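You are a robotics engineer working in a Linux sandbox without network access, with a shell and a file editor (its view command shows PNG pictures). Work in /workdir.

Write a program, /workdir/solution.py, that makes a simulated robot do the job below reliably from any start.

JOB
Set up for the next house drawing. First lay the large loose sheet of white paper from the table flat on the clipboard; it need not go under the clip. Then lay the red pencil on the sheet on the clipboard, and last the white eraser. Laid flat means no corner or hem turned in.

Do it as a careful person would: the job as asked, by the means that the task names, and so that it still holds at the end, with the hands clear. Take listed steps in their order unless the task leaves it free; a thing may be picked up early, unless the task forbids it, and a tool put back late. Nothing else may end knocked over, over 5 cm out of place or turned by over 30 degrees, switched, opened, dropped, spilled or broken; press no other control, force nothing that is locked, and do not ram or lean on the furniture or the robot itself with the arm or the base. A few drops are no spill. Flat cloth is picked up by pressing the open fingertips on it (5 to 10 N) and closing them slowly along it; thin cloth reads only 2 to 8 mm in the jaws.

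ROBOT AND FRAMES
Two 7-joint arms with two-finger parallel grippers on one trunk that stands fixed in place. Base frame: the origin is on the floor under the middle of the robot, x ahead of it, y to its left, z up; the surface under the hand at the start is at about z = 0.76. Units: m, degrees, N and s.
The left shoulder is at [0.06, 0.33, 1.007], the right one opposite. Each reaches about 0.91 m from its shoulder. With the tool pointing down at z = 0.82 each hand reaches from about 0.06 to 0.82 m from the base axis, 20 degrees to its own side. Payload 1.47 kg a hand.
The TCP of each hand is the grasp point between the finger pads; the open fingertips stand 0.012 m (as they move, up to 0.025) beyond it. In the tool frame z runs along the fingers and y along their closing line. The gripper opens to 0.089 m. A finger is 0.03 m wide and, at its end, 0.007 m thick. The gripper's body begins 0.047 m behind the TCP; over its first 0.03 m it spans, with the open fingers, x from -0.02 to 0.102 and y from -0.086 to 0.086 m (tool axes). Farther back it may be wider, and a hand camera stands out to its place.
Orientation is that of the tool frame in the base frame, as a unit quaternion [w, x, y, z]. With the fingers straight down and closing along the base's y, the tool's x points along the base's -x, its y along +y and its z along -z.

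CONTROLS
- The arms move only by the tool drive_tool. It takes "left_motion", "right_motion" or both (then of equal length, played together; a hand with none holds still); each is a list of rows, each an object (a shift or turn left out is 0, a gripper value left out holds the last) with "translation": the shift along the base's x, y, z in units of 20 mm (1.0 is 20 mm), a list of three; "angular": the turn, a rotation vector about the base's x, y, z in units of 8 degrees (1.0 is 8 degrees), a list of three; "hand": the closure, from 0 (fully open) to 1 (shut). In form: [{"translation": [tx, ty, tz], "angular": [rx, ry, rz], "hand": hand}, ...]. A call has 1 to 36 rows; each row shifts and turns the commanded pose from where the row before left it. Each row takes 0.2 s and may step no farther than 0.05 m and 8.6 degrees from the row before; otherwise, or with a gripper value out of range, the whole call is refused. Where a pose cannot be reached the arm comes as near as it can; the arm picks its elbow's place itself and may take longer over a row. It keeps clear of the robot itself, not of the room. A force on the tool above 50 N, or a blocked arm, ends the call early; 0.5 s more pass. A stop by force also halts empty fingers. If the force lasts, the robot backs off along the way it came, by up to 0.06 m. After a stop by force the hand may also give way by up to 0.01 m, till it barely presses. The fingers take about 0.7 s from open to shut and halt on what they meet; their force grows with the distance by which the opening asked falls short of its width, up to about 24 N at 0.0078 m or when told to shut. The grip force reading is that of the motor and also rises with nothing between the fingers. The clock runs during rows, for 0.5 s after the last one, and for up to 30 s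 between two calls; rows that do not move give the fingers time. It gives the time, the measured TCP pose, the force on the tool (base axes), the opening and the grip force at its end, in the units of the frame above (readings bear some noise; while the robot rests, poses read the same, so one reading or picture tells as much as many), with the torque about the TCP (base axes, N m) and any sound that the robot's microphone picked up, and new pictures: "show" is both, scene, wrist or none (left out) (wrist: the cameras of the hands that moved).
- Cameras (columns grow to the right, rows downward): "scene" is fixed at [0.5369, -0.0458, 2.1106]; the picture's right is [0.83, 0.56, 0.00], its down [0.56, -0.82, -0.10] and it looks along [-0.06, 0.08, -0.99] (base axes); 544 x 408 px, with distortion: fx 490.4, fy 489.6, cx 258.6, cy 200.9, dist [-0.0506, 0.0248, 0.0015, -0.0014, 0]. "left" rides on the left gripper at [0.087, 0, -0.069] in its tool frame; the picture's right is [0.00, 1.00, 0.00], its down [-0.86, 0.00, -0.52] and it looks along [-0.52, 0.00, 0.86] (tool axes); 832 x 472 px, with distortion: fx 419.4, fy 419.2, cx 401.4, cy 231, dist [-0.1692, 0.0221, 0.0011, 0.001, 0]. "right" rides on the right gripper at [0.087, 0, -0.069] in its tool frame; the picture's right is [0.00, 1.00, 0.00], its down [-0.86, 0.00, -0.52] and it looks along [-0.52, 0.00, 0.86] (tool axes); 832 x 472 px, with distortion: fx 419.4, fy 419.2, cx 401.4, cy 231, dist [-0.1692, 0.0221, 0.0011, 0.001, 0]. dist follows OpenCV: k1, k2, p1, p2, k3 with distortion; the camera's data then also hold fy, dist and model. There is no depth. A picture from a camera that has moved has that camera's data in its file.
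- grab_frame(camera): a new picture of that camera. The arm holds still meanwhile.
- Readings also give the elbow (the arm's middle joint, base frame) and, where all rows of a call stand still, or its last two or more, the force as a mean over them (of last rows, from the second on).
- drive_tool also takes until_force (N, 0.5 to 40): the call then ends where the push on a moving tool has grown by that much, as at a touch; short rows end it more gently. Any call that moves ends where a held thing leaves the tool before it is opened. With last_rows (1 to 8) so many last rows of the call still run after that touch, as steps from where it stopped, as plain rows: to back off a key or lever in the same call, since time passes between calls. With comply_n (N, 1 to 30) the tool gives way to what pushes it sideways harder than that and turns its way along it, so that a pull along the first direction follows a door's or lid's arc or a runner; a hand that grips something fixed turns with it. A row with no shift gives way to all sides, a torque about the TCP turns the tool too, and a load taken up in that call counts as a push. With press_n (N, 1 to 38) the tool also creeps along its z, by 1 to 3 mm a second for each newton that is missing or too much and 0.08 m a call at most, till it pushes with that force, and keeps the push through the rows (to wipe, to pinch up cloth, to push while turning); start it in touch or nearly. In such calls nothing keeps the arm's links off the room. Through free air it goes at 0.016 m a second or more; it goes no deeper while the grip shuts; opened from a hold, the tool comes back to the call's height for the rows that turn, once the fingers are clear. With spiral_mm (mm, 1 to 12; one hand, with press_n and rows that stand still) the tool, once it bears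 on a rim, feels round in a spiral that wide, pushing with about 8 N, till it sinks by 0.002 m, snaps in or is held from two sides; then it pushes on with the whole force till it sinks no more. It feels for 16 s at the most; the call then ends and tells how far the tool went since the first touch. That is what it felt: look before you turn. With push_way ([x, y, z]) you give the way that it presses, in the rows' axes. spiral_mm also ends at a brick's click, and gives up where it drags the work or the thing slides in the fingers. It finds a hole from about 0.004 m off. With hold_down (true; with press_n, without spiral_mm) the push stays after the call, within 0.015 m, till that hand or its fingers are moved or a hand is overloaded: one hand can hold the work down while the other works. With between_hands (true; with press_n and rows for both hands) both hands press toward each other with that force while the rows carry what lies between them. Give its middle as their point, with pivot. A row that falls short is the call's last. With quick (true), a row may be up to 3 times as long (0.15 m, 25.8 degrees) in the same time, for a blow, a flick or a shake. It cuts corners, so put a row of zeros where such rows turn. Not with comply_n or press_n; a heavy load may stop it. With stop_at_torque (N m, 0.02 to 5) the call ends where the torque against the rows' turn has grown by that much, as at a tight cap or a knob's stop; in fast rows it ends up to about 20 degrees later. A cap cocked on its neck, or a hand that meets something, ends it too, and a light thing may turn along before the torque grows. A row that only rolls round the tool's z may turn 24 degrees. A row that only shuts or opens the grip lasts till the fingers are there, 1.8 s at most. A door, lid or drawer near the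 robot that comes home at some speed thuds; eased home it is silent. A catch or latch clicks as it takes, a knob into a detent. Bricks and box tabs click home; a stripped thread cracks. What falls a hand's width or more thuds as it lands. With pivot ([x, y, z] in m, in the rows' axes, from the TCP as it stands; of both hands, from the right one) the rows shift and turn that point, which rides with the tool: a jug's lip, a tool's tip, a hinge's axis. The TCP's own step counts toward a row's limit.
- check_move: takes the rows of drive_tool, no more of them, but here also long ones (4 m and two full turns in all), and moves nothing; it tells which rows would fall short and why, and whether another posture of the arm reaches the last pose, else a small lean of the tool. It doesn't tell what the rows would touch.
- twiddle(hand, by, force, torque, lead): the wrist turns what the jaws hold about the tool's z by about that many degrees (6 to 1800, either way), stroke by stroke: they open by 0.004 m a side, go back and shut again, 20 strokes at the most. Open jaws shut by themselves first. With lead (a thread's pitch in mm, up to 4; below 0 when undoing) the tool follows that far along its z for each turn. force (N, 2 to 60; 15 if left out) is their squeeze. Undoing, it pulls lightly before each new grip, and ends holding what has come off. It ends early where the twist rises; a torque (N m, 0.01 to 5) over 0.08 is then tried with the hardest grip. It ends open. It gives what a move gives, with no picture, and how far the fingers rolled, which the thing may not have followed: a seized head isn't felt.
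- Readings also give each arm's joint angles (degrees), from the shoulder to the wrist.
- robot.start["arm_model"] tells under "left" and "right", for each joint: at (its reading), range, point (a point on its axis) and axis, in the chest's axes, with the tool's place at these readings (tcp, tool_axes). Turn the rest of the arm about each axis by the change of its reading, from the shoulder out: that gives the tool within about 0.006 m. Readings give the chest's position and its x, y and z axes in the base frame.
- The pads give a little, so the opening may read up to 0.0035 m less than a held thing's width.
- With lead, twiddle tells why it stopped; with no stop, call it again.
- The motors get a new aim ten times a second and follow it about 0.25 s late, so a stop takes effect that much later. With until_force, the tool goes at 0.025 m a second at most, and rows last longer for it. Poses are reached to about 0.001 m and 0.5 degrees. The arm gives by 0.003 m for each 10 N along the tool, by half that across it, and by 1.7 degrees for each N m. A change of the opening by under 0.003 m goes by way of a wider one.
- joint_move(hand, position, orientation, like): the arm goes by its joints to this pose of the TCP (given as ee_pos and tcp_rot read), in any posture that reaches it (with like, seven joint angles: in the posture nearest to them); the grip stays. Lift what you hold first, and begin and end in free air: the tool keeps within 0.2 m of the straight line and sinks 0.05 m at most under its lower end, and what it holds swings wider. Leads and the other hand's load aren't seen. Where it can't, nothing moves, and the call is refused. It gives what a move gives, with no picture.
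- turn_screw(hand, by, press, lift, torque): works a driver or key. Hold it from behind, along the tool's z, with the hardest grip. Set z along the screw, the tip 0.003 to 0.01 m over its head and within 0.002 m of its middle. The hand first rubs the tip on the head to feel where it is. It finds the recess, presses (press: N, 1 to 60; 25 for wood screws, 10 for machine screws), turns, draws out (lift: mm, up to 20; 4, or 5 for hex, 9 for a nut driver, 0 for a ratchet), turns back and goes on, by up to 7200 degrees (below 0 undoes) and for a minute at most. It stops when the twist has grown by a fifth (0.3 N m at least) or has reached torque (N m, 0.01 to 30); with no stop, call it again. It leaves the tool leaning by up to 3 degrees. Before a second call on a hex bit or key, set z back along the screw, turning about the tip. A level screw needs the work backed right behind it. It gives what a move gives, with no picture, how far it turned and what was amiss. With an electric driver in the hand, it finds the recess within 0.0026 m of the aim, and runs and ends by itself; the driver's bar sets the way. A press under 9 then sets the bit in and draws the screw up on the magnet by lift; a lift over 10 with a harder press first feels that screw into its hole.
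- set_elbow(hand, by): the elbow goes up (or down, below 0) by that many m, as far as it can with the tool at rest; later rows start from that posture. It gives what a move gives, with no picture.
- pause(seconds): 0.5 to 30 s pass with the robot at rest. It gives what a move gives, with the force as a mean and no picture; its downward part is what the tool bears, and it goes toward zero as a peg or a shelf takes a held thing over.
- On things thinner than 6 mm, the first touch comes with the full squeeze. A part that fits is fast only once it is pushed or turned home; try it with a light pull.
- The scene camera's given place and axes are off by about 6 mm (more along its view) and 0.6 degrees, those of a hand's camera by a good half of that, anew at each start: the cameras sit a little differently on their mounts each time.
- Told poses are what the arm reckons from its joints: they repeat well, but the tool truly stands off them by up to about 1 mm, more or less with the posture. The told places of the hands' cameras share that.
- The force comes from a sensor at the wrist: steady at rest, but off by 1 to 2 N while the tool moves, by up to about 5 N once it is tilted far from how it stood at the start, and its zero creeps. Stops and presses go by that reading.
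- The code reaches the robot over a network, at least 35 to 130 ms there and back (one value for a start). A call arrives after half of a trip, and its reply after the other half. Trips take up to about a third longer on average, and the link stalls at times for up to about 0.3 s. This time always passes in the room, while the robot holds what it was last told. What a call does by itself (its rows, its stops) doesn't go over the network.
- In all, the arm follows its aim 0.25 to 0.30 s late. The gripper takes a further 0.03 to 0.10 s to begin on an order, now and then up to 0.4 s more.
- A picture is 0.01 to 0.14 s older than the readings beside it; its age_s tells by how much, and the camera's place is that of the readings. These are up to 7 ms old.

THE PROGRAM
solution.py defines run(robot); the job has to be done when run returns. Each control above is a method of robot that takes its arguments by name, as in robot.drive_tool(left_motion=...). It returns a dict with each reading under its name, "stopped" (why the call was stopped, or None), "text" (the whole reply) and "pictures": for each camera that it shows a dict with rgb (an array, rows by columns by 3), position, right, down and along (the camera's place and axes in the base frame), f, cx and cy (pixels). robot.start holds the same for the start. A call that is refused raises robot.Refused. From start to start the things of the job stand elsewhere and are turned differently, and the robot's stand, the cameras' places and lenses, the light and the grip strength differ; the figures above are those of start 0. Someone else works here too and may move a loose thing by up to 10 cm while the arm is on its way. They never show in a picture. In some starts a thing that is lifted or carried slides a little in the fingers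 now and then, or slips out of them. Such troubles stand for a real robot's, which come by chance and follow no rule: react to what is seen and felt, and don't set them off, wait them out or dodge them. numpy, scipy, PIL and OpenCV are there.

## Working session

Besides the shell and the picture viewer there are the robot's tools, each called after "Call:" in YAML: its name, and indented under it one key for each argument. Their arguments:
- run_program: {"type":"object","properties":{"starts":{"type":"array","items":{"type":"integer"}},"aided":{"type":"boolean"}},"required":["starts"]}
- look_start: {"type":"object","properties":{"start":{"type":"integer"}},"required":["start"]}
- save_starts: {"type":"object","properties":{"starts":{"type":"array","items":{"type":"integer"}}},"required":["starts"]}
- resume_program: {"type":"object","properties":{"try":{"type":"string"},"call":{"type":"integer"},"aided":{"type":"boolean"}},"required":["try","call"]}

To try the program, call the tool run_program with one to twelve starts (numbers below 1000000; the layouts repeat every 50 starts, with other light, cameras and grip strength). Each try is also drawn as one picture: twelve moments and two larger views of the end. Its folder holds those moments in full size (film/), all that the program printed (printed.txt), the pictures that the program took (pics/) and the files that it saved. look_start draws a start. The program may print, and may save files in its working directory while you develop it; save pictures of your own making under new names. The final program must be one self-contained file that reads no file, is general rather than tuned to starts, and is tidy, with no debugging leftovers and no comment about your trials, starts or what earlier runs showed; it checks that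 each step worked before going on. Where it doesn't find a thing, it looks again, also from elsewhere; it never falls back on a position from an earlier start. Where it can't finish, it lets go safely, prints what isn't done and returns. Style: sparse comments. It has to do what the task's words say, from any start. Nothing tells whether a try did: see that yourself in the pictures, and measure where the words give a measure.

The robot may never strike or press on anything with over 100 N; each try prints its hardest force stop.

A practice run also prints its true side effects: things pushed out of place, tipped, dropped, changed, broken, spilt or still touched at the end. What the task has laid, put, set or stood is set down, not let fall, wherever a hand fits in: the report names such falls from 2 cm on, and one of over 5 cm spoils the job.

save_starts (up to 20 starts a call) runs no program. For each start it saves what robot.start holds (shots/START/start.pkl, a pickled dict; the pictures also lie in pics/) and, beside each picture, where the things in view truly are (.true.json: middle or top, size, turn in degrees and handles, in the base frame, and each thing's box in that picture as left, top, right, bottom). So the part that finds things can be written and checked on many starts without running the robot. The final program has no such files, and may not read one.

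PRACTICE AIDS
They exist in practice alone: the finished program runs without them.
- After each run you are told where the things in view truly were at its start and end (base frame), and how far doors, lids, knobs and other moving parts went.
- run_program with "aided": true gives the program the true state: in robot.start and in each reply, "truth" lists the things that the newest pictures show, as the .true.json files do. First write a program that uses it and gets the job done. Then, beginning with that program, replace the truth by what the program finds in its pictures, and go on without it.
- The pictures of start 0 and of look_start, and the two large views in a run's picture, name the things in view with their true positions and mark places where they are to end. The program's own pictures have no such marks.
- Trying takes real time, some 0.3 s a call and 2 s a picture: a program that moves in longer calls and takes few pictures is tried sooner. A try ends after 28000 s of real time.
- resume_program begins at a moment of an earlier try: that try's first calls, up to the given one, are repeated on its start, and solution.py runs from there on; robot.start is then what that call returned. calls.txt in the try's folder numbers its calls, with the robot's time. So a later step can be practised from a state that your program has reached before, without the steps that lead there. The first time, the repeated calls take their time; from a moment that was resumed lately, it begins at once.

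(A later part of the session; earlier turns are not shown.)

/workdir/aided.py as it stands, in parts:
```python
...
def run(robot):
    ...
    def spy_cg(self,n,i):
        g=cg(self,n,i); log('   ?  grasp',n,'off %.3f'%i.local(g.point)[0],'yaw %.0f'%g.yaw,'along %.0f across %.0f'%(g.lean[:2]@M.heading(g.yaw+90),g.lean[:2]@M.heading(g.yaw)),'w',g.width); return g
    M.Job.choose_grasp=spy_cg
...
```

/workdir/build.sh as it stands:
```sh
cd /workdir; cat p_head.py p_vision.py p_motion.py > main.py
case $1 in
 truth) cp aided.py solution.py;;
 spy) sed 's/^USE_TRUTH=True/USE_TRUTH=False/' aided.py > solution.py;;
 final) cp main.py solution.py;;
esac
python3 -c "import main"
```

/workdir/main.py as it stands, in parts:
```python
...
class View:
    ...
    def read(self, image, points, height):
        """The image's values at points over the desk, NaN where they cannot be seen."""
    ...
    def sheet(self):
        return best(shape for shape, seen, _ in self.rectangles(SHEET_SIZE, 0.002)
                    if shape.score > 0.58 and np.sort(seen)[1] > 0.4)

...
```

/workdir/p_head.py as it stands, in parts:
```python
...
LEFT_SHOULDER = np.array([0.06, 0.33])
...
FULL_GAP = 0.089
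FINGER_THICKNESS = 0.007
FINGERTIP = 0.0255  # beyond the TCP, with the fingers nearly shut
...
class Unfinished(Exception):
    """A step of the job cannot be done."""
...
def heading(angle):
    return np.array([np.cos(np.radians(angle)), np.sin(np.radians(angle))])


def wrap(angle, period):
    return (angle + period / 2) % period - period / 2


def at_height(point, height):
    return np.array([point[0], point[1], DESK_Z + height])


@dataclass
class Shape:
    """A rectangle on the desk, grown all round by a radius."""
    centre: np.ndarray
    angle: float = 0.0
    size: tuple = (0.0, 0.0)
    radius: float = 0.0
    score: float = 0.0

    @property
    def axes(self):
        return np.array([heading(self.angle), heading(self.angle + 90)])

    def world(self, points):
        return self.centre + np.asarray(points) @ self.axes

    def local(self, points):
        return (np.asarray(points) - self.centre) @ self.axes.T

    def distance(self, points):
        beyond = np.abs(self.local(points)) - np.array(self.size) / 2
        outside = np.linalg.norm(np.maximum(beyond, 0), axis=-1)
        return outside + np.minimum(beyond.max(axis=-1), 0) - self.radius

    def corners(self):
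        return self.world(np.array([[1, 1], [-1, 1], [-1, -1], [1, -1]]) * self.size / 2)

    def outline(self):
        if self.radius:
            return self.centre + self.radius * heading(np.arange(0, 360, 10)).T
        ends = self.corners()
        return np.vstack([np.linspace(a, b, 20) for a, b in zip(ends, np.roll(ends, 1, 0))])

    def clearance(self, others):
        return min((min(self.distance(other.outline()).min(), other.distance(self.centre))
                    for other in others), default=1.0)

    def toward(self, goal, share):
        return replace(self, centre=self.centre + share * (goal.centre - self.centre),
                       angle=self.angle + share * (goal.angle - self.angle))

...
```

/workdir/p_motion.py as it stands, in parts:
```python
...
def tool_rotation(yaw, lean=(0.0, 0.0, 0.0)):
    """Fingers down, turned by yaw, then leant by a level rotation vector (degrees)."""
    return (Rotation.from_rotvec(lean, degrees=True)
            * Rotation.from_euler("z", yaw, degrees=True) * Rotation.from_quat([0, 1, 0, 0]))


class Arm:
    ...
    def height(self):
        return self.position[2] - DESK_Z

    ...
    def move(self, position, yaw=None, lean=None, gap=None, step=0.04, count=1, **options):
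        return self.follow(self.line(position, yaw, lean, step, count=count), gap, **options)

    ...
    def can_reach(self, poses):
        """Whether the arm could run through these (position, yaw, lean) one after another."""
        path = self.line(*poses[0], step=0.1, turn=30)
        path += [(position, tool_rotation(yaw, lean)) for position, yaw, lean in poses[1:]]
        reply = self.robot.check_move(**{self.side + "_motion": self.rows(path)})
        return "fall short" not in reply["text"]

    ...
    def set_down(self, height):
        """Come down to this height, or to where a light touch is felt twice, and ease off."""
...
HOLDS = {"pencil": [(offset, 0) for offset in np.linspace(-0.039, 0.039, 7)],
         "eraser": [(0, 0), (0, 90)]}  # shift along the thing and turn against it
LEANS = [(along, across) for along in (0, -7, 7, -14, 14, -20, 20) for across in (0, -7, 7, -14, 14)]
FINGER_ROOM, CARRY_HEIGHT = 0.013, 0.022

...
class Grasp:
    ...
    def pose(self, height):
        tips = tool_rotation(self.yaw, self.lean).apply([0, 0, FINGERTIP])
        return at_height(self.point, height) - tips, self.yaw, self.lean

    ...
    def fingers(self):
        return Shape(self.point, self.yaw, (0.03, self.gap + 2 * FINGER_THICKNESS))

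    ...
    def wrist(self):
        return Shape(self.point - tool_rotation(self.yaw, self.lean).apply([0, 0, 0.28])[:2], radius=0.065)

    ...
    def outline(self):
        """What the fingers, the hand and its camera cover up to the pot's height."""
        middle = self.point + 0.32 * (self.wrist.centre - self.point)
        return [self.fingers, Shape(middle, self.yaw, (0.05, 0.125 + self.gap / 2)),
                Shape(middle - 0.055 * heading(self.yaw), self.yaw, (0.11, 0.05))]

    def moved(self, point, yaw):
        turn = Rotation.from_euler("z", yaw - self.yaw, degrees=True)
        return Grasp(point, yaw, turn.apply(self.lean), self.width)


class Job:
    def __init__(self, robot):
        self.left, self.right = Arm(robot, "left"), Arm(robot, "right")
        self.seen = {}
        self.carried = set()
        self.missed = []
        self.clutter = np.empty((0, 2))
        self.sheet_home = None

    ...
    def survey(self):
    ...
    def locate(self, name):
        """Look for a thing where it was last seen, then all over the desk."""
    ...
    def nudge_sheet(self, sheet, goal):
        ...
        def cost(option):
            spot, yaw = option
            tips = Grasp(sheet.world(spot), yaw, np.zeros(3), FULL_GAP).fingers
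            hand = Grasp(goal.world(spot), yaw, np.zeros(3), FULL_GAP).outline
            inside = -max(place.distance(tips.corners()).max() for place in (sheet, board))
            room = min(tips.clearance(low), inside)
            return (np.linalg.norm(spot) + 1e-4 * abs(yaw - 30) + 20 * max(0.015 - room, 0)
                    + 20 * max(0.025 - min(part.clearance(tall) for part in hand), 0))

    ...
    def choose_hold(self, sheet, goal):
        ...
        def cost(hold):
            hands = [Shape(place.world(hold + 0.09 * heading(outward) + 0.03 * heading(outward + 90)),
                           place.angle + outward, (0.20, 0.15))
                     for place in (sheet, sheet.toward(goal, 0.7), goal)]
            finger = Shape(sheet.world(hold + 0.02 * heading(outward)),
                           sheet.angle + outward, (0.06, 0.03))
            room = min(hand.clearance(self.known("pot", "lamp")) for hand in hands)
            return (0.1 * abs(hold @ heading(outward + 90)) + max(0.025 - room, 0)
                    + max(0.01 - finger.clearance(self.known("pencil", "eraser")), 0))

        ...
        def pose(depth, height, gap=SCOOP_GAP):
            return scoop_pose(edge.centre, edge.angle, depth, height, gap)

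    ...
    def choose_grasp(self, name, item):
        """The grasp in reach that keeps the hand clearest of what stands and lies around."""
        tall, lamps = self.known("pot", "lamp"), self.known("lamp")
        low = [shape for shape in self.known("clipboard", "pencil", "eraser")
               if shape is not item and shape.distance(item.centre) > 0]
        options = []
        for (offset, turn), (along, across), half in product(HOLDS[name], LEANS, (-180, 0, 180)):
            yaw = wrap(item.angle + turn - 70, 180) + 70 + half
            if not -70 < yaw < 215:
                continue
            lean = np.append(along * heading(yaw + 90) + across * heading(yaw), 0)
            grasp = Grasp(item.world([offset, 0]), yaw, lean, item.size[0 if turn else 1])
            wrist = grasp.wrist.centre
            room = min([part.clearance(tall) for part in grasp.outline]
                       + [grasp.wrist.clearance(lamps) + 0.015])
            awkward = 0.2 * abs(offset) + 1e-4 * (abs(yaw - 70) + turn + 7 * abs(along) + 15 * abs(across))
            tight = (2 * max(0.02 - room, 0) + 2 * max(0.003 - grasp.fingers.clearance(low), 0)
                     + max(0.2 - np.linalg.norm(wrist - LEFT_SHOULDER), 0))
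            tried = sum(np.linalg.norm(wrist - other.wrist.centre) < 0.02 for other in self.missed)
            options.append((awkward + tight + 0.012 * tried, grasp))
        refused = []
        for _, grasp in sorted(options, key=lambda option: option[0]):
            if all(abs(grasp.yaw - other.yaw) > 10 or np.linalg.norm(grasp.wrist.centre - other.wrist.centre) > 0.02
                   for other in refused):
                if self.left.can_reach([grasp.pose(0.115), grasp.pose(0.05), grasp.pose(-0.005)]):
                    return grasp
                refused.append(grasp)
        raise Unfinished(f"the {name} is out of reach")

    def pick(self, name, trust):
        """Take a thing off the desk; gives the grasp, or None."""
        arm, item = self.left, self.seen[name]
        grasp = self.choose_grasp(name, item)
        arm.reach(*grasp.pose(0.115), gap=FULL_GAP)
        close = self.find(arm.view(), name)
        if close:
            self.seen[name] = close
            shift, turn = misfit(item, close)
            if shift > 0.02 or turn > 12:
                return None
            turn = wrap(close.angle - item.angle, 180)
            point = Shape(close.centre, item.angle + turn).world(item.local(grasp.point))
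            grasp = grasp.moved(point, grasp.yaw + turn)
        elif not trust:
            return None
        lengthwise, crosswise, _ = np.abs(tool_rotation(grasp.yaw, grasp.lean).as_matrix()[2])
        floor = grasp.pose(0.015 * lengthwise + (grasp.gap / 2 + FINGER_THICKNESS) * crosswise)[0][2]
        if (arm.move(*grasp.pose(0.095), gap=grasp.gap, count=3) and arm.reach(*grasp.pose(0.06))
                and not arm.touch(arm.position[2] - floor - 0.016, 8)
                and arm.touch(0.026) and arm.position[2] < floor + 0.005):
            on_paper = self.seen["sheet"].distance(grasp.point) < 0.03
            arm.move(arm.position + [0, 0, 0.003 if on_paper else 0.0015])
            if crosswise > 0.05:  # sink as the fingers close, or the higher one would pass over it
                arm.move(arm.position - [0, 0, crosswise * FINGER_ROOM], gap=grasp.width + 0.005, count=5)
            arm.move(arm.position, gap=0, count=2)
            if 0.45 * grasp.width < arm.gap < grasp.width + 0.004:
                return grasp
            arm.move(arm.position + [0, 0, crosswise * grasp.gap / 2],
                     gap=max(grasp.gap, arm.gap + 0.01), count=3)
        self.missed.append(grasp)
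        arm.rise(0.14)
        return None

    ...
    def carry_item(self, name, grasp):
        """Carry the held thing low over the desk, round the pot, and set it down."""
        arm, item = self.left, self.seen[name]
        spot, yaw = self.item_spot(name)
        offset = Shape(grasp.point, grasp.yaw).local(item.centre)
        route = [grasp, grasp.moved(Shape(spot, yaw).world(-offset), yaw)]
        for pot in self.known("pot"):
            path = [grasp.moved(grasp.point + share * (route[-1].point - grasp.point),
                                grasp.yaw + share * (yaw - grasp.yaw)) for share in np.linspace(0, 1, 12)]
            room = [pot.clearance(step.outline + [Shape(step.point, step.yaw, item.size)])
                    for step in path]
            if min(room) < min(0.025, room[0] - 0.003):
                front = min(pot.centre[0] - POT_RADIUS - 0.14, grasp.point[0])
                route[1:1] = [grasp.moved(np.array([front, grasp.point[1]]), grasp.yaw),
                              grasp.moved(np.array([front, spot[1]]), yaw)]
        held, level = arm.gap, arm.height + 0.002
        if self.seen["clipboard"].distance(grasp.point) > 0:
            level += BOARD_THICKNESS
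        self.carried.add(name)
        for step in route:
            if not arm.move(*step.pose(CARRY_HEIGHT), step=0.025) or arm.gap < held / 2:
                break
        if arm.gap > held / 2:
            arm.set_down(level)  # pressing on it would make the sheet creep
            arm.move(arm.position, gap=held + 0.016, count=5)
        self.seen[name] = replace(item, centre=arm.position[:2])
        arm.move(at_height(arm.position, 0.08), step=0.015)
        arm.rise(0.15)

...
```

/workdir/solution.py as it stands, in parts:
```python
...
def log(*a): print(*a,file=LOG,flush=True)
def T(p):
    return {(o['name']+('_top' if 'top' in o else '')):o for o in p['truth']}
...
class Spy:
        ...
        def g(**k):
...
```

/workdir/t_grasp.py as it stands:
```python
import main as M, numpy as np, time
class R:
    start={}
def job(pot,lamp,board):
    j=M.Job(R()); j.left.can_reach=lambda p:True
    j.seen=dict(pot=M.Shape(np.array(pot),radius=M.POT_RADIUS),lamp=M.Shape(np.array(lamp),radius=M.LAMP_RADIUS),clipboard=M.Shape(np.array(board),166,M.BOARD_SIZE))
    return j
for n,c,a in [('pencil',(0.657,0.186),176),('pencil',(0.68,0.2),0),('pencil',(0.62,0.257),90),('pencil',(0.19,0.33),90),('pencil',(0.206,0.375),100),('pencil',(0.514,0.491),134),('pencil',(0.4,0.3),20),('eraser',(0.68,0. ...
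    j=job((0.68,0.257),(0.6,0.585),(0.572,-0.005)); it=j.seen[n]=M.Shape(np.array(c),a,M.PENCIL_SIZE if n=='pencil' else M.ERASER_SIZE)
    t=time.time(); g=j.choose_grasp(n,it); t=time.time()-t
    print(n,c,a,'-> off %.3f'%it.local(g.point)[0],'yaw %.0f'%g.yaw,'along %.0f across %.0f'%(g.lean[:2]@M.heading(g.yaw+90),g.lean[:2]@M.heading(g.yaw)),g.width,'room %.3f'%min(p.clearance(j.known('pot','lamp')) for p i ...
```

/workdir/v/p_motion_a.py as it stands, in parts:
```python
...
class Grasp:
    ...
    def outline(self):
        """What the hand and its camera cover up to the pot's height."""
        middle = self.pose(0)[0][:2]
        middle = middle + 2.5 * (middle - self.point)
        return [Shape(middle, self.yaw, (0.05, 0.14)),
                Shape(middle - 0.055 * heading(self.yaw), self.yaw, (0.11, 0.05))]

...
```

```bash
cd /workdir && python3 - <<'E'
s=open('p_motion.py').read()
def rep(a,b):
    global s
    assert s.count(a)==1,a
    s=s.replace(a,b)
rep('''        """What the fingers, the hand and its camera cover up to the pot's height."""''','''        """What the hand and its camera cover up to the pot's height."""''')
rep('''        return [self.fingers, Shape(middle,''','''        return [Shape(middle,''')
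rep('''            room = min([part.clearance(tall) for part in grasp.outline]
                       + [grasp.wrist.clearance(lamps) + 0.015])
''','''            lacking = ([0.02 - part.clearance(tall) for part in grasp.outline]
                       + [0.003 - grasp.fingers.clearance(low + tall), 0.005 - grasp.wrist.clearance(lamps),
                          0.1 - np.linalg.norm(wrist - LEFT_SHOULDER) / 2])
''')
rep('''            tight = (2 * max(0.02 - room, 0) + 2 * max(0.003 - grasp.fingers.clearance(low), 0)
                     + max(0.2 - np.linalg.norm(wrist - LEFT_SHOULDER), 0))
''','')
rep("awkward + tight + 0.012 * tried","awkward + 2 * np.maximum(lacking, 0).sum() + 0.012 * tried")
open('p_motion.py','w').write(s)
E
sh build.sh spy; python3 t_grasp.py
cat > h_lean.py <<'E'
import sys; sys.path.insert(0,'/workdir')
import numpy as np, main as M, aided as A
def run(robot):
    A.LOG=open('log.txt','w')
    leans,holds,jr=M.LEANS,M.HOLDS,M.Job.run
    def test(self):
        self.survey()
        for name,hold,lean in [('pencil',(0,0),(0,14)),('pencil',(0,0),(0,-14)),('pencil',(0,0),(0,7)),('pencil',(0.039,0),(20,0)),('pencil',(-0.039,0),(-20,0)),('pencil',(0.039,0),(-20,0)),('pencil',(-0.039,0),(20,0)),('pencil',(-0.026,0),(-14,-14)),('eraser',(0,90),(0,0)),('eraser',(0,90),(20,0)),('eraser',(0,90),(0,14)),('eraser',(0,0),(0,14)),('eraser',(0,0),(-20,0)),('eraser',(0,0),(14,-14))]:
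            M.LEANS=[lean]; M.HOLDS={name:[hold]}
            self.locate(name)
            try: g=self.pick(name,False)
            except M.Unfinished: A.log('TEST',name,hold,lean,'unreachable'); continue
            r='miss'
            if g:
                arm=self.left; level=arm.height+0.002; held=arm.gap
                arm.move(*g.pose(0.022)); t=A.T(arm.state).get({'pencil':'two B pencil'}.get(name,name),{})
                arm.move(arm.position+[0.0,0.04,0],step=0.025); arm.move(arm.position-[0.0,0.04,0],step=0.025,show='wrist')
                t=A.T(arm.state).get({'pencil':'two B pencil'}.get(name,name),{})
                r=f"gap {held} -> {arm.gap} z {t.get('centre')} tilt {t.get('tilt')}"
                arm.set_down(level); arm.move(arm.position,gap=held+0.016,count=5); arm.move(M.at_height(arm.position,0.08),step=0.015)
            A.log('TEST',name,hold,lean,r)
    M.Job.run=test
    try: A.run(robot)
    finally: M.LEANS,M.HOLDS,M.Job.run=leans,holds,jr
E
cp h_lean.py solution.py
```

```text
pencil (0.657, 0.186) 176 -> off 0.039 yaw -4 along -20 across 0 0.008 room 0.022 0.2s
pencil (0.68, 0.2) 0 -> off -0.039 yaw 0 along -20 across -0 0.008 room 0.004 0.2s
pencil (0.62, 0.257) 90 -> off -0.039 yaw 90 along -20 across -0 0.008 room 0.004 0.1s
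pencil (0.19, 0.33) 90 -> off 0.000 yaw 90 along 0 across 14 0.008 room 0.322 0.1s
pencil (0.206, 0.375) 100 -> off 0.013 yaw 100 along 20 across -0 0.008 room 0.290 0.1s
pencil (0.514, 0.491) 134 -> off -0.039 yaw 134 along -14 across -14 0.008 room 0.019 0.2s
pencil (0.4, 0.3) 20 -> off 0.000 yaw 20 along 0 across 0 0.008 room 0.192 0.2s
eraser (0.68, 0.2) 0 -> off 0.000 yaw 90 along -20 across -0 0.042 room 0.022 0.0s
eraser (0.62, 0.257) 90 -> off 0.000 yaw 0 along -20 across -0 0.042 room 0.025 0.0s
eraser (0.615, 0.257) 0 -> off 0.000 yaw 0 along -14 across -0 0.02 room 0.021 0.0s
eraser (0.19, 0.33) 90 -> off 0.000 yaw 90 along 0 across 14 0.02 room 0.320 0.0s
eraser (0.222, 0.305) 124 -> off 0.000 yaw 124 along -14 across -0 0.02 room 0.326 0.1s
eraser (0.5, 0.5) 45 -> off 0.000 yaw 45 along -7 across -0 0.02 room 0.047 0.0s
eraser (0.55, 0.14) 166 -> off 0.000 yaw 76 along 0 across 0 0.042 room 0.080 0.0s
eraser (0.4, 0.3) 20 -> off 0.000 yaw 20 along 0 across 0 0.02 room 0.191 0.0s
```

Call:
run_program:
  starts: [11,18]
  aided: true

```text
start 11: the program ran to its end; ended at 356 s after 238 calls; force stops 0; side effects: none; picture: runs/028_start11/film.png
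truly, at the start (base frame, m): scrap paper sheet middle [0.48, -0.24, 0.76], its own corners [[0.374, -0.388, 0.76], [0.584, -0.389, 0.76], [0.585, -0.092, 0.76], [0.376, -0.091, 0.76]], 100% lying open; clipboard top [0.509, 0.028, 0.763], turned 4.0 degrees; two B pencil middle [0.345, 0.251, 0.764], turned -3.0 degrees; eraser middle [0.35, 0.35, 0.766], turned 62.0 degrees; pencil pot middle [0.628, 0.307, 0.81], turned -90.0 degrees; clipboard middle [0.485, 0.03, 0.764], turned 4.0 degrees; wire clip middle [0.371, 0.022, 0.765], turned to -0.8 degrees (shut -1.0, open 75.0); lamp head middle [0.6, 0.614, 1.061], turned to 0.0 degrees (shut -25.0, open 20.0); broad set square middle [0.794, 0.369, 0.761], turned -82.0 degrees; lamp switch middle [0.568, 0.607, 0.793], turned to 10.0 degrees (shut -10.0, open 10.0); long ruler middle [0.759, 0.01, 0.761], turned 88.0 degrees
truly, at the end (base frame, m): scrap paper sheet middle [0.48, -0.24, 0.76], its own corners [[0.374, -0.388, 0.76], [0.584, -0.389, 0.76], [0.585, -0.092, 0.76], [0.376, -0.091, 0.76]], 100% lying open; clipboard top [0.509, 0.028, 0.763], turned 4.0 degrees; two B pencil middle [0.344, 0.273, 0.764], turned -6.0 degrees; eraser middle [0.326, 0.34, 0.766], turned 59.0 degrees; pencil pot middle [0.628, 0.307, 0.81], turned -90.0 degrees; wire clip middle [0.371, 0.022, 0.765], turned to -0.8 degrees (shut -1.0, open 75.0); lamp switch middle [0.568, 0.607, 0.793], turned to 10.0 degrees (shut -10.0, open 10.0); clipboard middle [0.485, 0.03, 0.764], turned 4.0 degrees; drawing lamp middle [0.6, 0.635, 0.922], turned -90.0 degrees; hard pencil middle [0.521, -0.5, 0.764], turned -8.0 degrees; soft pencil middle [0.516, -0.535, 0.764], turned 3.0 degrees; lamp head middle [0.6, 0.614,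 1.061], turned to 0.0 degrees (shut -25.0, open 20.0)
truly, parts that move: wire clip turns from -1 (shut) to 75 (open) degrees: -0.8 at the start, -0.8 to -0.8 on the way, -0.8 at the end; lamp head turns from -25 (shut) to 20 (open) degrees: 0 at the start, 0 to 0 on the way, 0 at the end; lamp switch turns from -10 (shut) to 10 (open) degrees: 10 at the start, 10 to 10 on the way, 10 at the end

start 18: the program ran to its end; ended at 361 s after 228 calls; force stops 0; side effects: none; picture: runs/028_start18/film.png
truly, at the start (base frame, m): scrap paper sheet middle [0.43, -0.29, 0.76], its own corners [[0.323, -0.437, 0.76], [0.533, -0.44, 0.76], [0.537, -0.143, 0.76], [0.327, -0.14, 0.76]], 100% lying open; clipboard top [0.536, -0.01, 0.763], turned -2.0 degrees; two B pencil middle [0.325, 0.291, 0.764], turned -30.0 degrees; eraser middle [0.228, 0.142, 0.766], turned -95.0 degrees; wire clip middle [0.399, 0.001, 0.765], turned to -0.8 degrees (shut -1.0, open 75.0); clipboard middle [0.513, -0.005, 0.764], turned -2.0 degrees; pencil pot middle [0.605, 0.257, 0.81], turned -90.0 degrees; long ruler middle [0.736, -0.04, 0.761], turned 88.0 degrees; lamp head middle [0.55, 0.564, 1.061], turned to 0.0 degrees (shut -25.0, open 20.0); art brush middle [0.798, -0.07, 0.765], turned -87.0 degrees
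truly, at the end (base frame, m): scrap paper sheet middle [0.43, -0.29, 0.76], its own corners [[0.323, -0.437, 0.76], [0.533, -0.44, 0.76], [0.537, -0.143, 0.76], [0.327, -0.14, 0.76]], 100% lying open; clipboard top [0.536, -0.01, 0.763], turned -2.0 degrees; two B pencil middle [0.297, 0.208, 0.764], turned -37.0 degrees; eraser middle [0.226, 0.159, 0.766], turned -98.0 degrees; wire clip middle [0.399, 0.001, 0.765], turned to -0.8 degrees (shut -1.0, open 75.0); hard pencil middle [0.498, -0.55, 0.764], turned -8.0 degrees; clipboard middle [0.513, -0.005, 0.764], turned -2.0 degrees
truly, parts that move: wire clip turns from -1 (shut) to 75 (open) degrees: -0.8 at the start, -0.8 to -0.8 on the way, -0.8 at the end; lamp head turns from -25 (shut) to 20 (open) degrees: 0 at the start, 0 to 0 on the way, 0 at the end; lamp switch turns from -10 (shut) to 10 (open) degrees: 10 at the start, 10 to 10 on the way, 10 at the end; instrument drawer slides from 0 (shut) to 320 (open) mm: 0 at the start, 0 to 0 on the way, 0 at the end; pencil drawer slides from 0 (shut) to 320 (open) mm: 0 at the start, 0 to 0 on the way, 0 at the end
```

```bash
cd /workdir && grep -h TEST runs/028_start*/log.txt; grep -h "SHORT\|STOP" runs/028*/log.txt | grep -v "pick/touch" | cut -c1-200
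```

```text
TEST pencil (0, 0) (0, 14) miss
TEST pencil (0, 0) (0, -14) miss
TEST pencil (0, 0) (0, 7) miss
TEST pencil (0.039, 0) (20, 0) gap 0.0082 -> 0.0082 z [0.347, 0.256, 0.781] tilt 0
TEST pencil (-0.039, 0) (-20, 0) gap 0.0082 -> 0.0082 z [0.346, 0.258, 0.78] tilt 1
TEST pencil (0.039, 0) (-20, 0) miss
TEST pencil (-0.039, 0) (20, 0) miss
TEST pencil (-0.026, 0) (-14, -14) miss
TEST eraser (0, 90) (0, 0) gap 0.0425 -> 0.0425 z [0.347, 0.349, 0.786] tilt 0
TEST eraser (0, 90) (20, 0) gap 0.0422 -> 0.0422 z [0.345, 0.346, 0.782] tilt 1
TEST eraser (0, 90) (0, 14) gap 0.0309 -> 0.0 z [0.334, 0.334, 0.766] tilt 0
TEST eraser (0, 0) (0, 14) gap 0.0218 -> 0.0218 z [0.332, 0.335, 0.783] tilt 1
TEST eraser (0, 0) (-20, 0) gap 0.0201 -> 0.0201 z [0.33, 0.337, 0.783] tilt 1
TEST eraser (0, 0) (14, -14) gap 0.0211 -> 0.0211 z [0.325, 0.339, 0.78] tilt 1
TEST pencil (0, 0) (0, 14) miss
TEST pencil (0, 0) (0, -14) miss
TEST pencil (0, 0) (0, 7) gap 0.0072 -> 0.0072 z [0.29, 0.197, 0.784] tilt 82
TEST pencil (0.039, 0) (20, 0) gap 0.008 -> 0.008 z [0.291, 0.197, 0.78] tilt 60
TEST pencil (-0.039, 0) (-20, 0) miss
TEST pencil (0.039, 0) (-20, 0) miss
TEST pencil (-0.039, 0) (20, 0) gap 0.008 -> 0.008 z [0.293, 0.202, 0.78] tilt 1
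TEST pencil (-0.026, 0) (-14, -14) miss
TEST eraser (0, 90) (0, 0) gap 0.042 -> 0.042 z [0.228, 0.142, 0.786] tilt 0
TEST eraser (0, 90) (20, 0) gap 0.042 -> 0.042 z [0.226, 0.143, 0.781] tilt 0
TEST eraser (0, 90) (0, 14) gap 0.0288 -> 0.0 z [0.227, 0.159, 0.766] tilt 0
TEST eraser (0, 0) (0, 14) gap 0.0216 -> 0.0216 z [0.228, 0.158, 0.784] tilt 1
TEST eraser (0, 0) (-20, 0) gap 0.02 -> 0.02 z [0.226, 0.159, 0.783] tilt 0
TEST eraser (0, 0) (14, -14) unreachable
176 262.3 test l p[0.3455, 0.3468, 0.8003] F[0.2, 0.7, 0.2] g0.0 ez1.30 j7 -44.2 J[22, -11, -33, 158] STOP stopped in row 1 (left hand): the held thing left the tool; the commanded pose is now the mea
181 290.8 test l p[0.2238, 0.1415, 0.8004] F[0.5, 0.1, -0.2] g0.0 ez1.19 j7 -82.5 J[127, -53, -76, 157] STOP stopped in row 1 (left hand): the held thing left the tool; the commanded pose is now the m
185 296.9 test/set_down l p[0.2238, 0.141, 0.7965] F[0.5, 0.1, 0.4] g0.0 ez1.19 j7 -82.4 J[128, -53, -77, 158] STOP stopped in row 4 (left hand): the force on the tool changed by as much as was asked;
```

```bash
cd /workdir && for r in 028_start11 028_start18; do awk '/TEST eraser/{exit} {print}' runs/$r/log.txt | grep -E "TEST|>>|pick/touch.*STOP|pick/mv|pick l" | grep -v "0\.8[6-9][0-9]*\]" | sed 's/test.//; s/ ez.*//' | cut -c1-100 | head -42; done
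```

```text
19 32.0 pick/touch l p[0.3385, 0.2456, 0.7893] F[0.0, 0.1, 0.4] g0.0337
20 32.9 pick l p[0.3385, 0.2454, 0.7903] F[0.0, 0.1, -0.4] g0.0337
21 35.0 pick l p[0.3384, 0.2456, 0.7882] F[0.2, 0.1, -0.1] g0.0122
22 36.6 pick l p[0.34, 0.245, 0.7905] F[-0.7, 0.3, 7.5] g0.0
23 37.9 pick l p[0.3386, 0.2459, 0.7919] F[-0.1, -0.2, -0.1] g0.0337
TEST pencil (0, 0) (0, 14) miss
34 51.4 pick/touch l p[0.34, 0.2633, 0.7894] F[-0.6, -0.3, 1.7] g0.0343
35 52.2 pick l p[0.3399, 0.2633, 0.7906] F[-0.3, 0.0, 0.3] g0.0343
36 54.3 pick l p[0.3403, 0.2632, 0.7884] F[-0.9, 0.2, 3.4] g0.0122
37 55.8 pick l p[0.3411, 0.2631, 0.79] F[-1.3, 0.1, 7.0] g0.0
38 57.0 pick l p[0.3401, 0.2631, 0.7918] F[-0.1, 0.1, 0.1] g0.0337
TEST pencil (0, 0) (0, -14) miss
49 70.6 pick/touch l p[0.3399, 0.2511, 0.7872] F[0.1, -0.3, 0.6] g0.0343
50 71.5 pick l p[0.3398, 0.2513, 0.7885] F[0.1, 0.1, 0.1] g0.0343
51 73.5 pick l p[0.3398, 0.2512, 0.7877] F[-0.2, 0.3, -0.1] g0.0133
52 75.2 pick l p[0.341, 0.2507, 0.7908] F[-0.4, 0.7, 8.8] g0.0
53 77.9 pick l p[0.3398, 0.252, 0.789] F[0.2, 0.0, 0.1] g0.034
TEST pencil (0, 0) (0, 7) miss
64 91.2 pick/touch l p[0.3131, 0.2581, 0.7884] F[0.1, 0.6, 0.9] g0.0337
65 92.1 pick l p[0.312, 0.2587, 0.7893] F[0.1, 0.2, 0.0] g0.0337
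66 93.5 pick l p[0.3121, 0.2587, 0.7894] F[-0.2, 0.2, -0.2] g0.0082
      >> two B pencil [0.346, 0.256, 0.764] -5.0  
      >> two B pencil [0.347, 0.256, 0.78] -4.0  
      >> two B pencil [0.347, 0.296, 0.781] -4.0  
      >> two B pencil [0.347, 0.256, 0.781] -4.0  
      >> two B pencil [0.347, 0.256, 0.767] -4.0  
TEST pencil (0.039, 0) (20, 0) gap 0.0082 -> 0.0082 z [0.347, 0.256, 0.781] tilt 0
82 115.7 pick/touch l p[0.3878, 0.2552, 0.7885] F[0.2, 0.4, 0.5] g0.0337
83 116.5 pick l p[0.3877, 0.2554, 0.7895] F[-0.1, 0.2, -0.2] g0.0337
84 118.4 pick l p[0.3883, 0.2556, 0.7901] F[-0.1, 0.2, -0.2] g0.0082
      >> two B pencil [0.346, 0.258, 0.779] -3.0  
      >> two B pencil [0.345, 0.298, 0.78] -3.0  
      >> two B pencil [0.346, 0.258, 0.78] -3.0  
      >> two B pencil [0.345, 0.258, 0.767] -3.0  
TEST pencil (-0.039, 0) (-20, 0) gap 0.0082 -> 0.0082 z [0.346, 0.258, 0.78] tilt 1
TEST pencil (0.039, 0) (-20, 0) miss
106 152.1 pick/touch l p[0.3869, 0.2586, 0.7886] F[-0.3, 0.6, 0.2] g0.0337
107 153.0 pick l p[0.387, 0.2586, 0.7895] F[0.0, 0.7, 0.2] g0.0337
108 154.4 pick l p[0.389, 0.2574, 0.7918] F[1.4, -1.6, 4.7] g0.0
109 156.7 pick l p[0.3888, 0.2574, 0.7921] F[0.1, 0.5, -0.1] g0.034
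      >> two B pencil [0.344, 0.273, 0.764] -8.0  
TEST pencil (-0.039, 0) (20, 0) miss
      >> two B pencil [0.292, 0.199, 0.764] -35.0  
19 37.1 pick/touch l p[0.3287, 0.2966, 0.7894] F[-0.3, 0.3, 1.2] g0.0336
20 38.0 pick l p[0.3282, 0.2963, 0.7908] F[-0.4, 0.1, 0.2] g0.0336
21 40.4 pick l p[0.3284, 0.2965, 0.7875] F[0.0, 0.3, 0.0] g0.0128
22 41.6 pick l p[0.3284, 0.2965, 0.7875] F[-0.1, 0.2, 0.1] g0.0
23 42.9 pick l p[0.3283, 0.2964, 0.7917] F[-0.1, 0.0, -0.1] g0.034
TEST pencil (0, 0) (0, 14) miss
36 64.1 pick/touch l p[0.2875, 0.1942, 0.7896] F[0.3, -0.2, 1.0] g0.0344
37 65.0 pick l p[0.2875, 0.1947, 0.7906] F[0.4, 0.1, 0.0] g0.0344
38 67.2 pick l p[0.2871, 0.1944, 0.7873] F[0.4, 0.2, -0.2] g0.0132
39 68.6 pick l p[0.2882, 0.1933, 0.7901] F[-0.5, 0.0, 6.8] g0.0
40 69.9 pick l p[0.2878, 0.1948, 0.7913] F[0.4, 0.3, 0.0] g0.034
TEST pencil (0, 0) (0, -14) miss
51 89.6 pick/touch l p[0.2907, 0.2004, 0.7871] F[-0.6, 0.4, 2.1] g0.0336
52 90.5 pick l p[0.2907, 0.2003, 0.7882] F[-0.1, 0.2, 0.0] g0.0336
53 92.4 pick l p[0.2907, 0.2004, 0.7868] F[0.0, 0.3, 0.0] g0.0132
54 93.9 pick l p[0.2908, 0.2004, 0.787] F[-0.1, 0.3, 0.1] g0.0072
      >> two B pencil [0.29, 0.198, 0.784] -36.0  
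      >> two B pencil [0.29, 0.237, 0.784] -36.0  
      >> two B pencil [0.29, 0.197, 0.784] -36.0  
      >> two B pencil [0.29, 0.197, 0.768] -36.0  
      >> two B pencil [0.291, 0.198, 0.764] -36.0  
TEST pencil (0, 0) (0, 7) gap 0.0072 -> 0.0072 z [0.29, 0.197, 0.784] tilt 82
70 119.5 pick/touch l p[0.2636, 0.2185, 0.7884] F[-0.1, 1.0, 0.8] g0.0336
71 120.4 pick l p[0.264, 0.2174, 0.7892] F[0.3, 0.5, 0.0] g0.0336
72 121.9 pick l p[0.2638, 0.2181, 0.7893] F[0.3, 0.5, -0.1] g0.008
      >> two B pencil [0.291, 0.198, 0.781] -36.0  
      >> two B pencil [0.29, 0.237, 0.781] -36.0  
      >> two B pencil [0.291, 0.197, 0.78] -36.0  
      >> two B pencil [0.29, 0.197, 0.767] -36.0  
TEST pencil (0.039, 0) (20, 0) gap 0.008 -> 0.008 z [0.291, 0.197, 0.78] tilt 60
88 146.8 pick/touch l p[0.3284, 0.1683, 0.7882] F[0.1, 0.8, 1.0] g0.034
89 147.7 pick l p[0.3284, 0.1684, 0.79] F[0.3, 0.5, 0.1] g0.034
90 149.2 pick l p[0.3288, 0.168, 0.7905] F[1.0, -0.4, 2.3] g0.0
91 151.1 pick l p[0.3281, 0.168, 0.7898] F[0.2, 0.6, 0.0] g0.034
      >> two B pencil [0.294, 0.203, 0.764] -43.0  
TEST pencil (-0.039, 0) (-20, 0) miss
TEST pencil (0.039, 0) (-20, 0) miss
108 180.7 pick/touch l p[0.3148, 0.1832, 0.7885] F[-0.1, 0.9, 3.0] g0.0336
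109 181.6 pick l p[0.3148, 0.1833, 0.7894] F[0.3, -0.1, 0.0] g0.0336
110 183.1 pick l p[0.3149, 0.1832, 0.7894] F[0.4, -0.1, 0.1] g0.008
      >> two B pencil [0.293, 0.202, 0.781] -43.0  
```

```bash
cd /workdir && python3 - <<'E'
s=open('p_motion.py').read()
def rep(a,b):
    global s
    assert s.count(a)==1,a
    s=s.replace(a,b)
rep('''LEANS = [(along, across) for along in (0, -7, 7, -14, 14, -20, 20) for across in (0, -7, 7, -14, 14)]
''','''TILTS = (0, -7, 7, -14, 14, -20, 20, -27, 27)
''')
a=s.index('@dataclass\nclass Grasp'); b=s.index('class Job')
s=s[:a]+'''@dataclass
class Grasp:
    """Where the fingertips meet on the desk, and how the hand stands over them.

    It tilts only about its closing line, so that both fingers reach down to the desk."""
    point: np.ndarray
    yaw: float
    tilt: float = 0.0
    width: float = FULL_GAP

    @property
    def gap(self):
        return min(self.width + 2 * FINGER_ROOM, FULL_GAP)

    @property
    def fingers(self):
        return Shape(self.point, self.yaw, (FINGER_WIDTH, self.gap + 2 * FINGER_THICKNESS))

    @property
    def wrist(self):
        return Shape(self.under(0.28), radius=0.065)

    @property
    def outline(self):
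        """What the hand and its camera cover up to the pot's height."""
        return [Shape(self.under(0.09), self.yaw, (0.05, 0.125 + self.gap / 2)),
                Shape(self.under(0.09) - 0.055 * heading(self.yaw), self.yaw, (0.11, 0.05))]

    def under(self, length):
        """The point of the desk under the hand's axis, this far up from the fingertips."""
        return self.point + length * np.sin(np.radians(self.tilt)) * heading(self.yaw)

    def pose(self, height):
        """The hand with the lowest corner of its fingertips at this height."""
        cosine, sine = np.abs(heading(self.tilt))
        position = at_height(self.under(FINGERTIP), height + FINGERTIP * cosine + FINGER_WIDTH / 2 * sine)
        return position, self.yaw, np.append(self.tilt * heading(self.yaw + 90), 0)

    def resembles(self, other):
        return abs(self.yaw - other.yaw) < 10 and np.linalg.norm(self.under(0.28) - other.under(0.28)) < 0.02


'''+s[b:]
rep("Grasp(sheet.world(spot), yaw, np.zeros(3), FULL_GAP).fingers","Grasp(sheet.world(spot), yaw).fingers")
rep("Grasp(goal.world(spot), yaw, np.zeros(3), FULL_GAP).outline","Grasp(goal.world(spot), yaw).outline")
a=s.index('        options = []\n        for (offset, turn)'); b=s.index('    def pick')
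s=s[:a]+'''        options = []
        for (offset, turn), tilt, half in product(HOLDS[name], TILTS, (-180, 0, 180)):
            yaw = wrap(item.angle + turn - 70, 180) + 70 + half
            grasp = Grasp(item.world([offset, 0]), yaw, tilt, item.size[0 if turn else 1])
            lowest = grasp.point + np.sign(tilt) * FINGER_WIDTH / 2 * heading(yaw)
            if -70 < yaw < 215 and np.linalg.norm(lowest - item.centre) < 0.042:
                lacking = [0.02 - part.clearance(tall) for part in grasp.outline]
                lacking += [0.003 - grasp.fingers.clearance(low + tall), 0.005 - grasp.wrist.clearance(lamps),
                            0.065 - grasp.wrist.distance(LEFT_SHOULDER) / 2]
                cost = (0.2 * abs(offset) + 1e-4 * (abs(yaw - 70) + turn + 7 * abs(tilt))
                        + 2 * np.maximum(lacking, 0).sum() + 0.012 * sum(map(grasp.resembles, self.missed)))
                options.append((cost, grasp))
        refused = []
        for _, grasp in sorted(options, key=lambda option: option[0]):
            if not any(map(grasp.resembles, refused)):
                if self.left.can_reach([grasp.pose(height) for height in (0.115, 0.05, -0.005)]):
                    return grasp
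                refused.append(grasp)
        raise Unfinished(f"the {name} is out of reach")

'''+s[b:]
rep("grasp = grasp.moved(point, grasp.yaw + turn)","grasp = replace(grasp, point=point, yaw=grasp.yaw + turn)")
rep('''        lengthwise, crosswise, _ = np.abs(tool_rotation(grasp.yaw, grasp.lean).as_matrix()[2])
        floor = grasp.pose(0.015 * lengthwise + (grasp.gap / 2 + FINGER_THICKNESS) * crosswise)[0][2]
''','''        floor = grasp.pose(0)[0][2]
''')
rep('''            arm.move(arm.position + [0, 0, 0.003 if on_paper else 0.0015])
            if crosswise > 0.05:  # sink as the fingers close, or the higher one would pass over it
                arm.move(arm.position - [0, 0, crosswise * FINGER_ROOM], gap=grasp.width + 0.005, count=5)
''','''            arm.move(arm.position + [0, 0, 0.0023 if on_paper else 0.0013])
''')
rep('''            arm.move(arm.position + [0, 0, crosswise * grasp.gap / 2],
                     gap=max(grasp.gap, arm.gap + 0.01), count=3)
''','''            arm.move(arm.position, gap=max(grasp.gap, arm.gap + 0.01), count=3)
''')
rep('''        route = [grasp, grasp.moved(Shape(spot, yaw).world(-offset), yaw)]
''','''        route = [grasp, replace(grasp, point=Shape(spot, yaw).world(-offset), yaw=yaw)]
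''')
rep('''            path = [grasp.moved(grasp.point + share * (route[-1].point - grasp.point),
                                grasp.yaw + share * (yaw - grasp.yaw)) for share in np.linspace(0, 1, 12)]
''','''            path = [replace(grasp, point=point, yaw=angle) for point, angle
                    in zip(np.linspace(grasp.point, route[-1].point, 12), np.linspace(grasp.yaw, yaw, 12))]
''')
rep('''                route[1:1] = [grasp.moved(np.array([front, grasp.point[1]]), grasp.yaw),
                              grasp.moved(np.array([front, spot[1]]), yaw)]
''','''                route[1:1] = [replace(grasp, point=np.array([front, grasp.point[1]])),
                              replace(grasp, point=np.array([front, spot[1]]), yaw=yaw)]
''')
rep('(0.06, 0.03))\n','(0.06, FINGER_WIDTH))\n')
open('p_motion.py','w').write(s)
h=open('p_head.py').read()
h=h.replace('FINGER_THICKNESS = 0.007','FINGER_WIDTH, FINGER_THICKNESS = 0.03, 0.007')
open('p_head.py','w').write(h)
a=open('aided.py').read()
a=a.replace("""'along %.0f across %.0f'%(g.lean[:2]@M.heading(g.yaw+90),g.lean[:2]@M.heading(g.yaw))""","'tilt',g.tilt")
open('aided.py','w').write(a)
a=open('t_grasp.py').read()
a=a.replace("""'along %.0f across %.0f'%(g.lean[:2]@M.heading(g.yaw+90),g.lean[:2]@M.heading(g.yaw))""","'tilt',g.tilt")
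open('t_grasp.py','w').write(a)
E
sh build.sh spy; python3 t_grasp.py; python3 -c "
import main as M,numpy as np
g=M.Grasp(np.array([.4,.2]),30,20,0.008); p,y,l=g.pose(0); print(p+M.tool_rotation(y,l).apply([0,0,M.FINGERTIP]), p+M.tool_rotation(y,l).apply([[.015,0,M.FINGERTIP],[-.015,0,M.FINGERTIP]]))"
sed -n '/def carry_item/,/def lies_on/p' p_motion.py
```

```text
pencil (0.657, 0.186) 176 -> off 0.026 yaw -4 tilt -27 0.008 room 0.019 0.0s
pencil (0.68, 0.2) 0 -> off -0.026 yaw 0 tilt -27 0.008 room 0.001 0.0s
pencil (0.62, 0.257) 90 -> off -0.026 yaw 90 tilt -27 0.008 room 0.001 0.0s
pencil (0.19, 0.33) 90 -> off -0.026 yaw 90 tilt -27 0.008 room 0.378 0.0s
pencil (0.206, 0.375) 100 -> off 0.013 yaw 100 tilt 20 0.008 room 0.290 0.0s
pencil (0.514, 0.491) 134 -> off -0.026 yaw 134 tilt -27 0.008 room 0.008 0.0s
pencil (0.4, 0.3) 20 -> off 0.000 yaw 20 tilt 0 0.008 room 0.192 0.0s
eraser (0.68, 0.2) 0 -> off 0.000 yaw 90 tilt -20 0.042 room 0.022 0.0s
eraser (0.62, 0.257) 90 -> off 0.000 yaw 0 tilt -20 0.042 room 0.025 0.0s
eraser (0.615, 0.257) 0 -> off 0.000 yaw 0 tilt -14 0.02 room 0.021 0.0s
eraser (0.19, 0.33) 90 -> off 0.000 yaw 0 tilt 14 0.042 room 0.334 0.0s
eraser (0.222, 0.305) 124 -> off 0.000 yaw 124 tilt -14 0.02 room 0.326 0.0s
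eraser (0.5, 0.5) 45 -> off 0.000 yaw 45 tilt -7 0.02 room 0.047 0.0s
eraser (0.55, 0.14) 166 -> off 0.000 yaw 76 tilt 0 0.042 room 0.080 0.0s
eraser (0.4, 0.3) 20 -> off 0.000 yaw 20 tilt 0 0.02 room 0.191 0.0s
[0.4       0.2       0.7651303] [[0.38779303 0.19295231 0.7702606 ]
 [0.41220697 0.20704769 0.76      ]]
    def carry_item(self, name, grasp):
        """Carry the held thing low over the desk, round the pot, and set it down."""
        arm, item = self.left, self.seen[name]
        spot, yaw = self.item_spot(name)
        offset = Shape(grasp.point, grasp.yaw).local(item.centre)
        route = [grasp, replace(grasp, point=Shape(spot, yaw).world(-offset), yaw=yaw)]
        for pot in self.known("pot"):
            path = [replace(grasp, point=point, yaw=angle) for point, angle
                    in zip(np.linspace(grasp.point, route[-1].point, 12), np.linspace(grasp.yaw, yaw, 12))]
            room = [pot.clearance(step.outline + [Shape(step.point, step.yaw, item.size)])
                    for step in path]
            if min(room) < min(0.025, room[0] - 0.003):
                front = min(pot.centre[0] - POT_RADIUS - 0.14, grasp.point[0])
                route[1:1] = [replace(grasp, point=np.array([front, grasp.point[1]])),
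                              replace(grasp, point=np.array([front, spot[1]]), yaw=yaw)]
        held, level = arm.gap, arm.height + 0.002
        if self.seen["clipboard"].distance(grasp.point) > 0:
            level += BOARD_THICKNESS
        self.carried.add(name)
        for step in route:
            if not arm.move(*step.pose(CARRY_HEIGHT), step=0.025) or arm.gap < held / 2:
                break
        if arm.gap > held / 2:
            arm.set_down(level)  # pressing on it would make the sheet creep
            arm.move(arm.position, gap=held + 0.016, count=5)
        self.seen[name] = replace(item, centre=arm.position[:2])
        arm.move(at_height(arm.position, 0.08), step=0.015)
        arm.rise(0.15)

    def lies_on_sheet(self, name):
```

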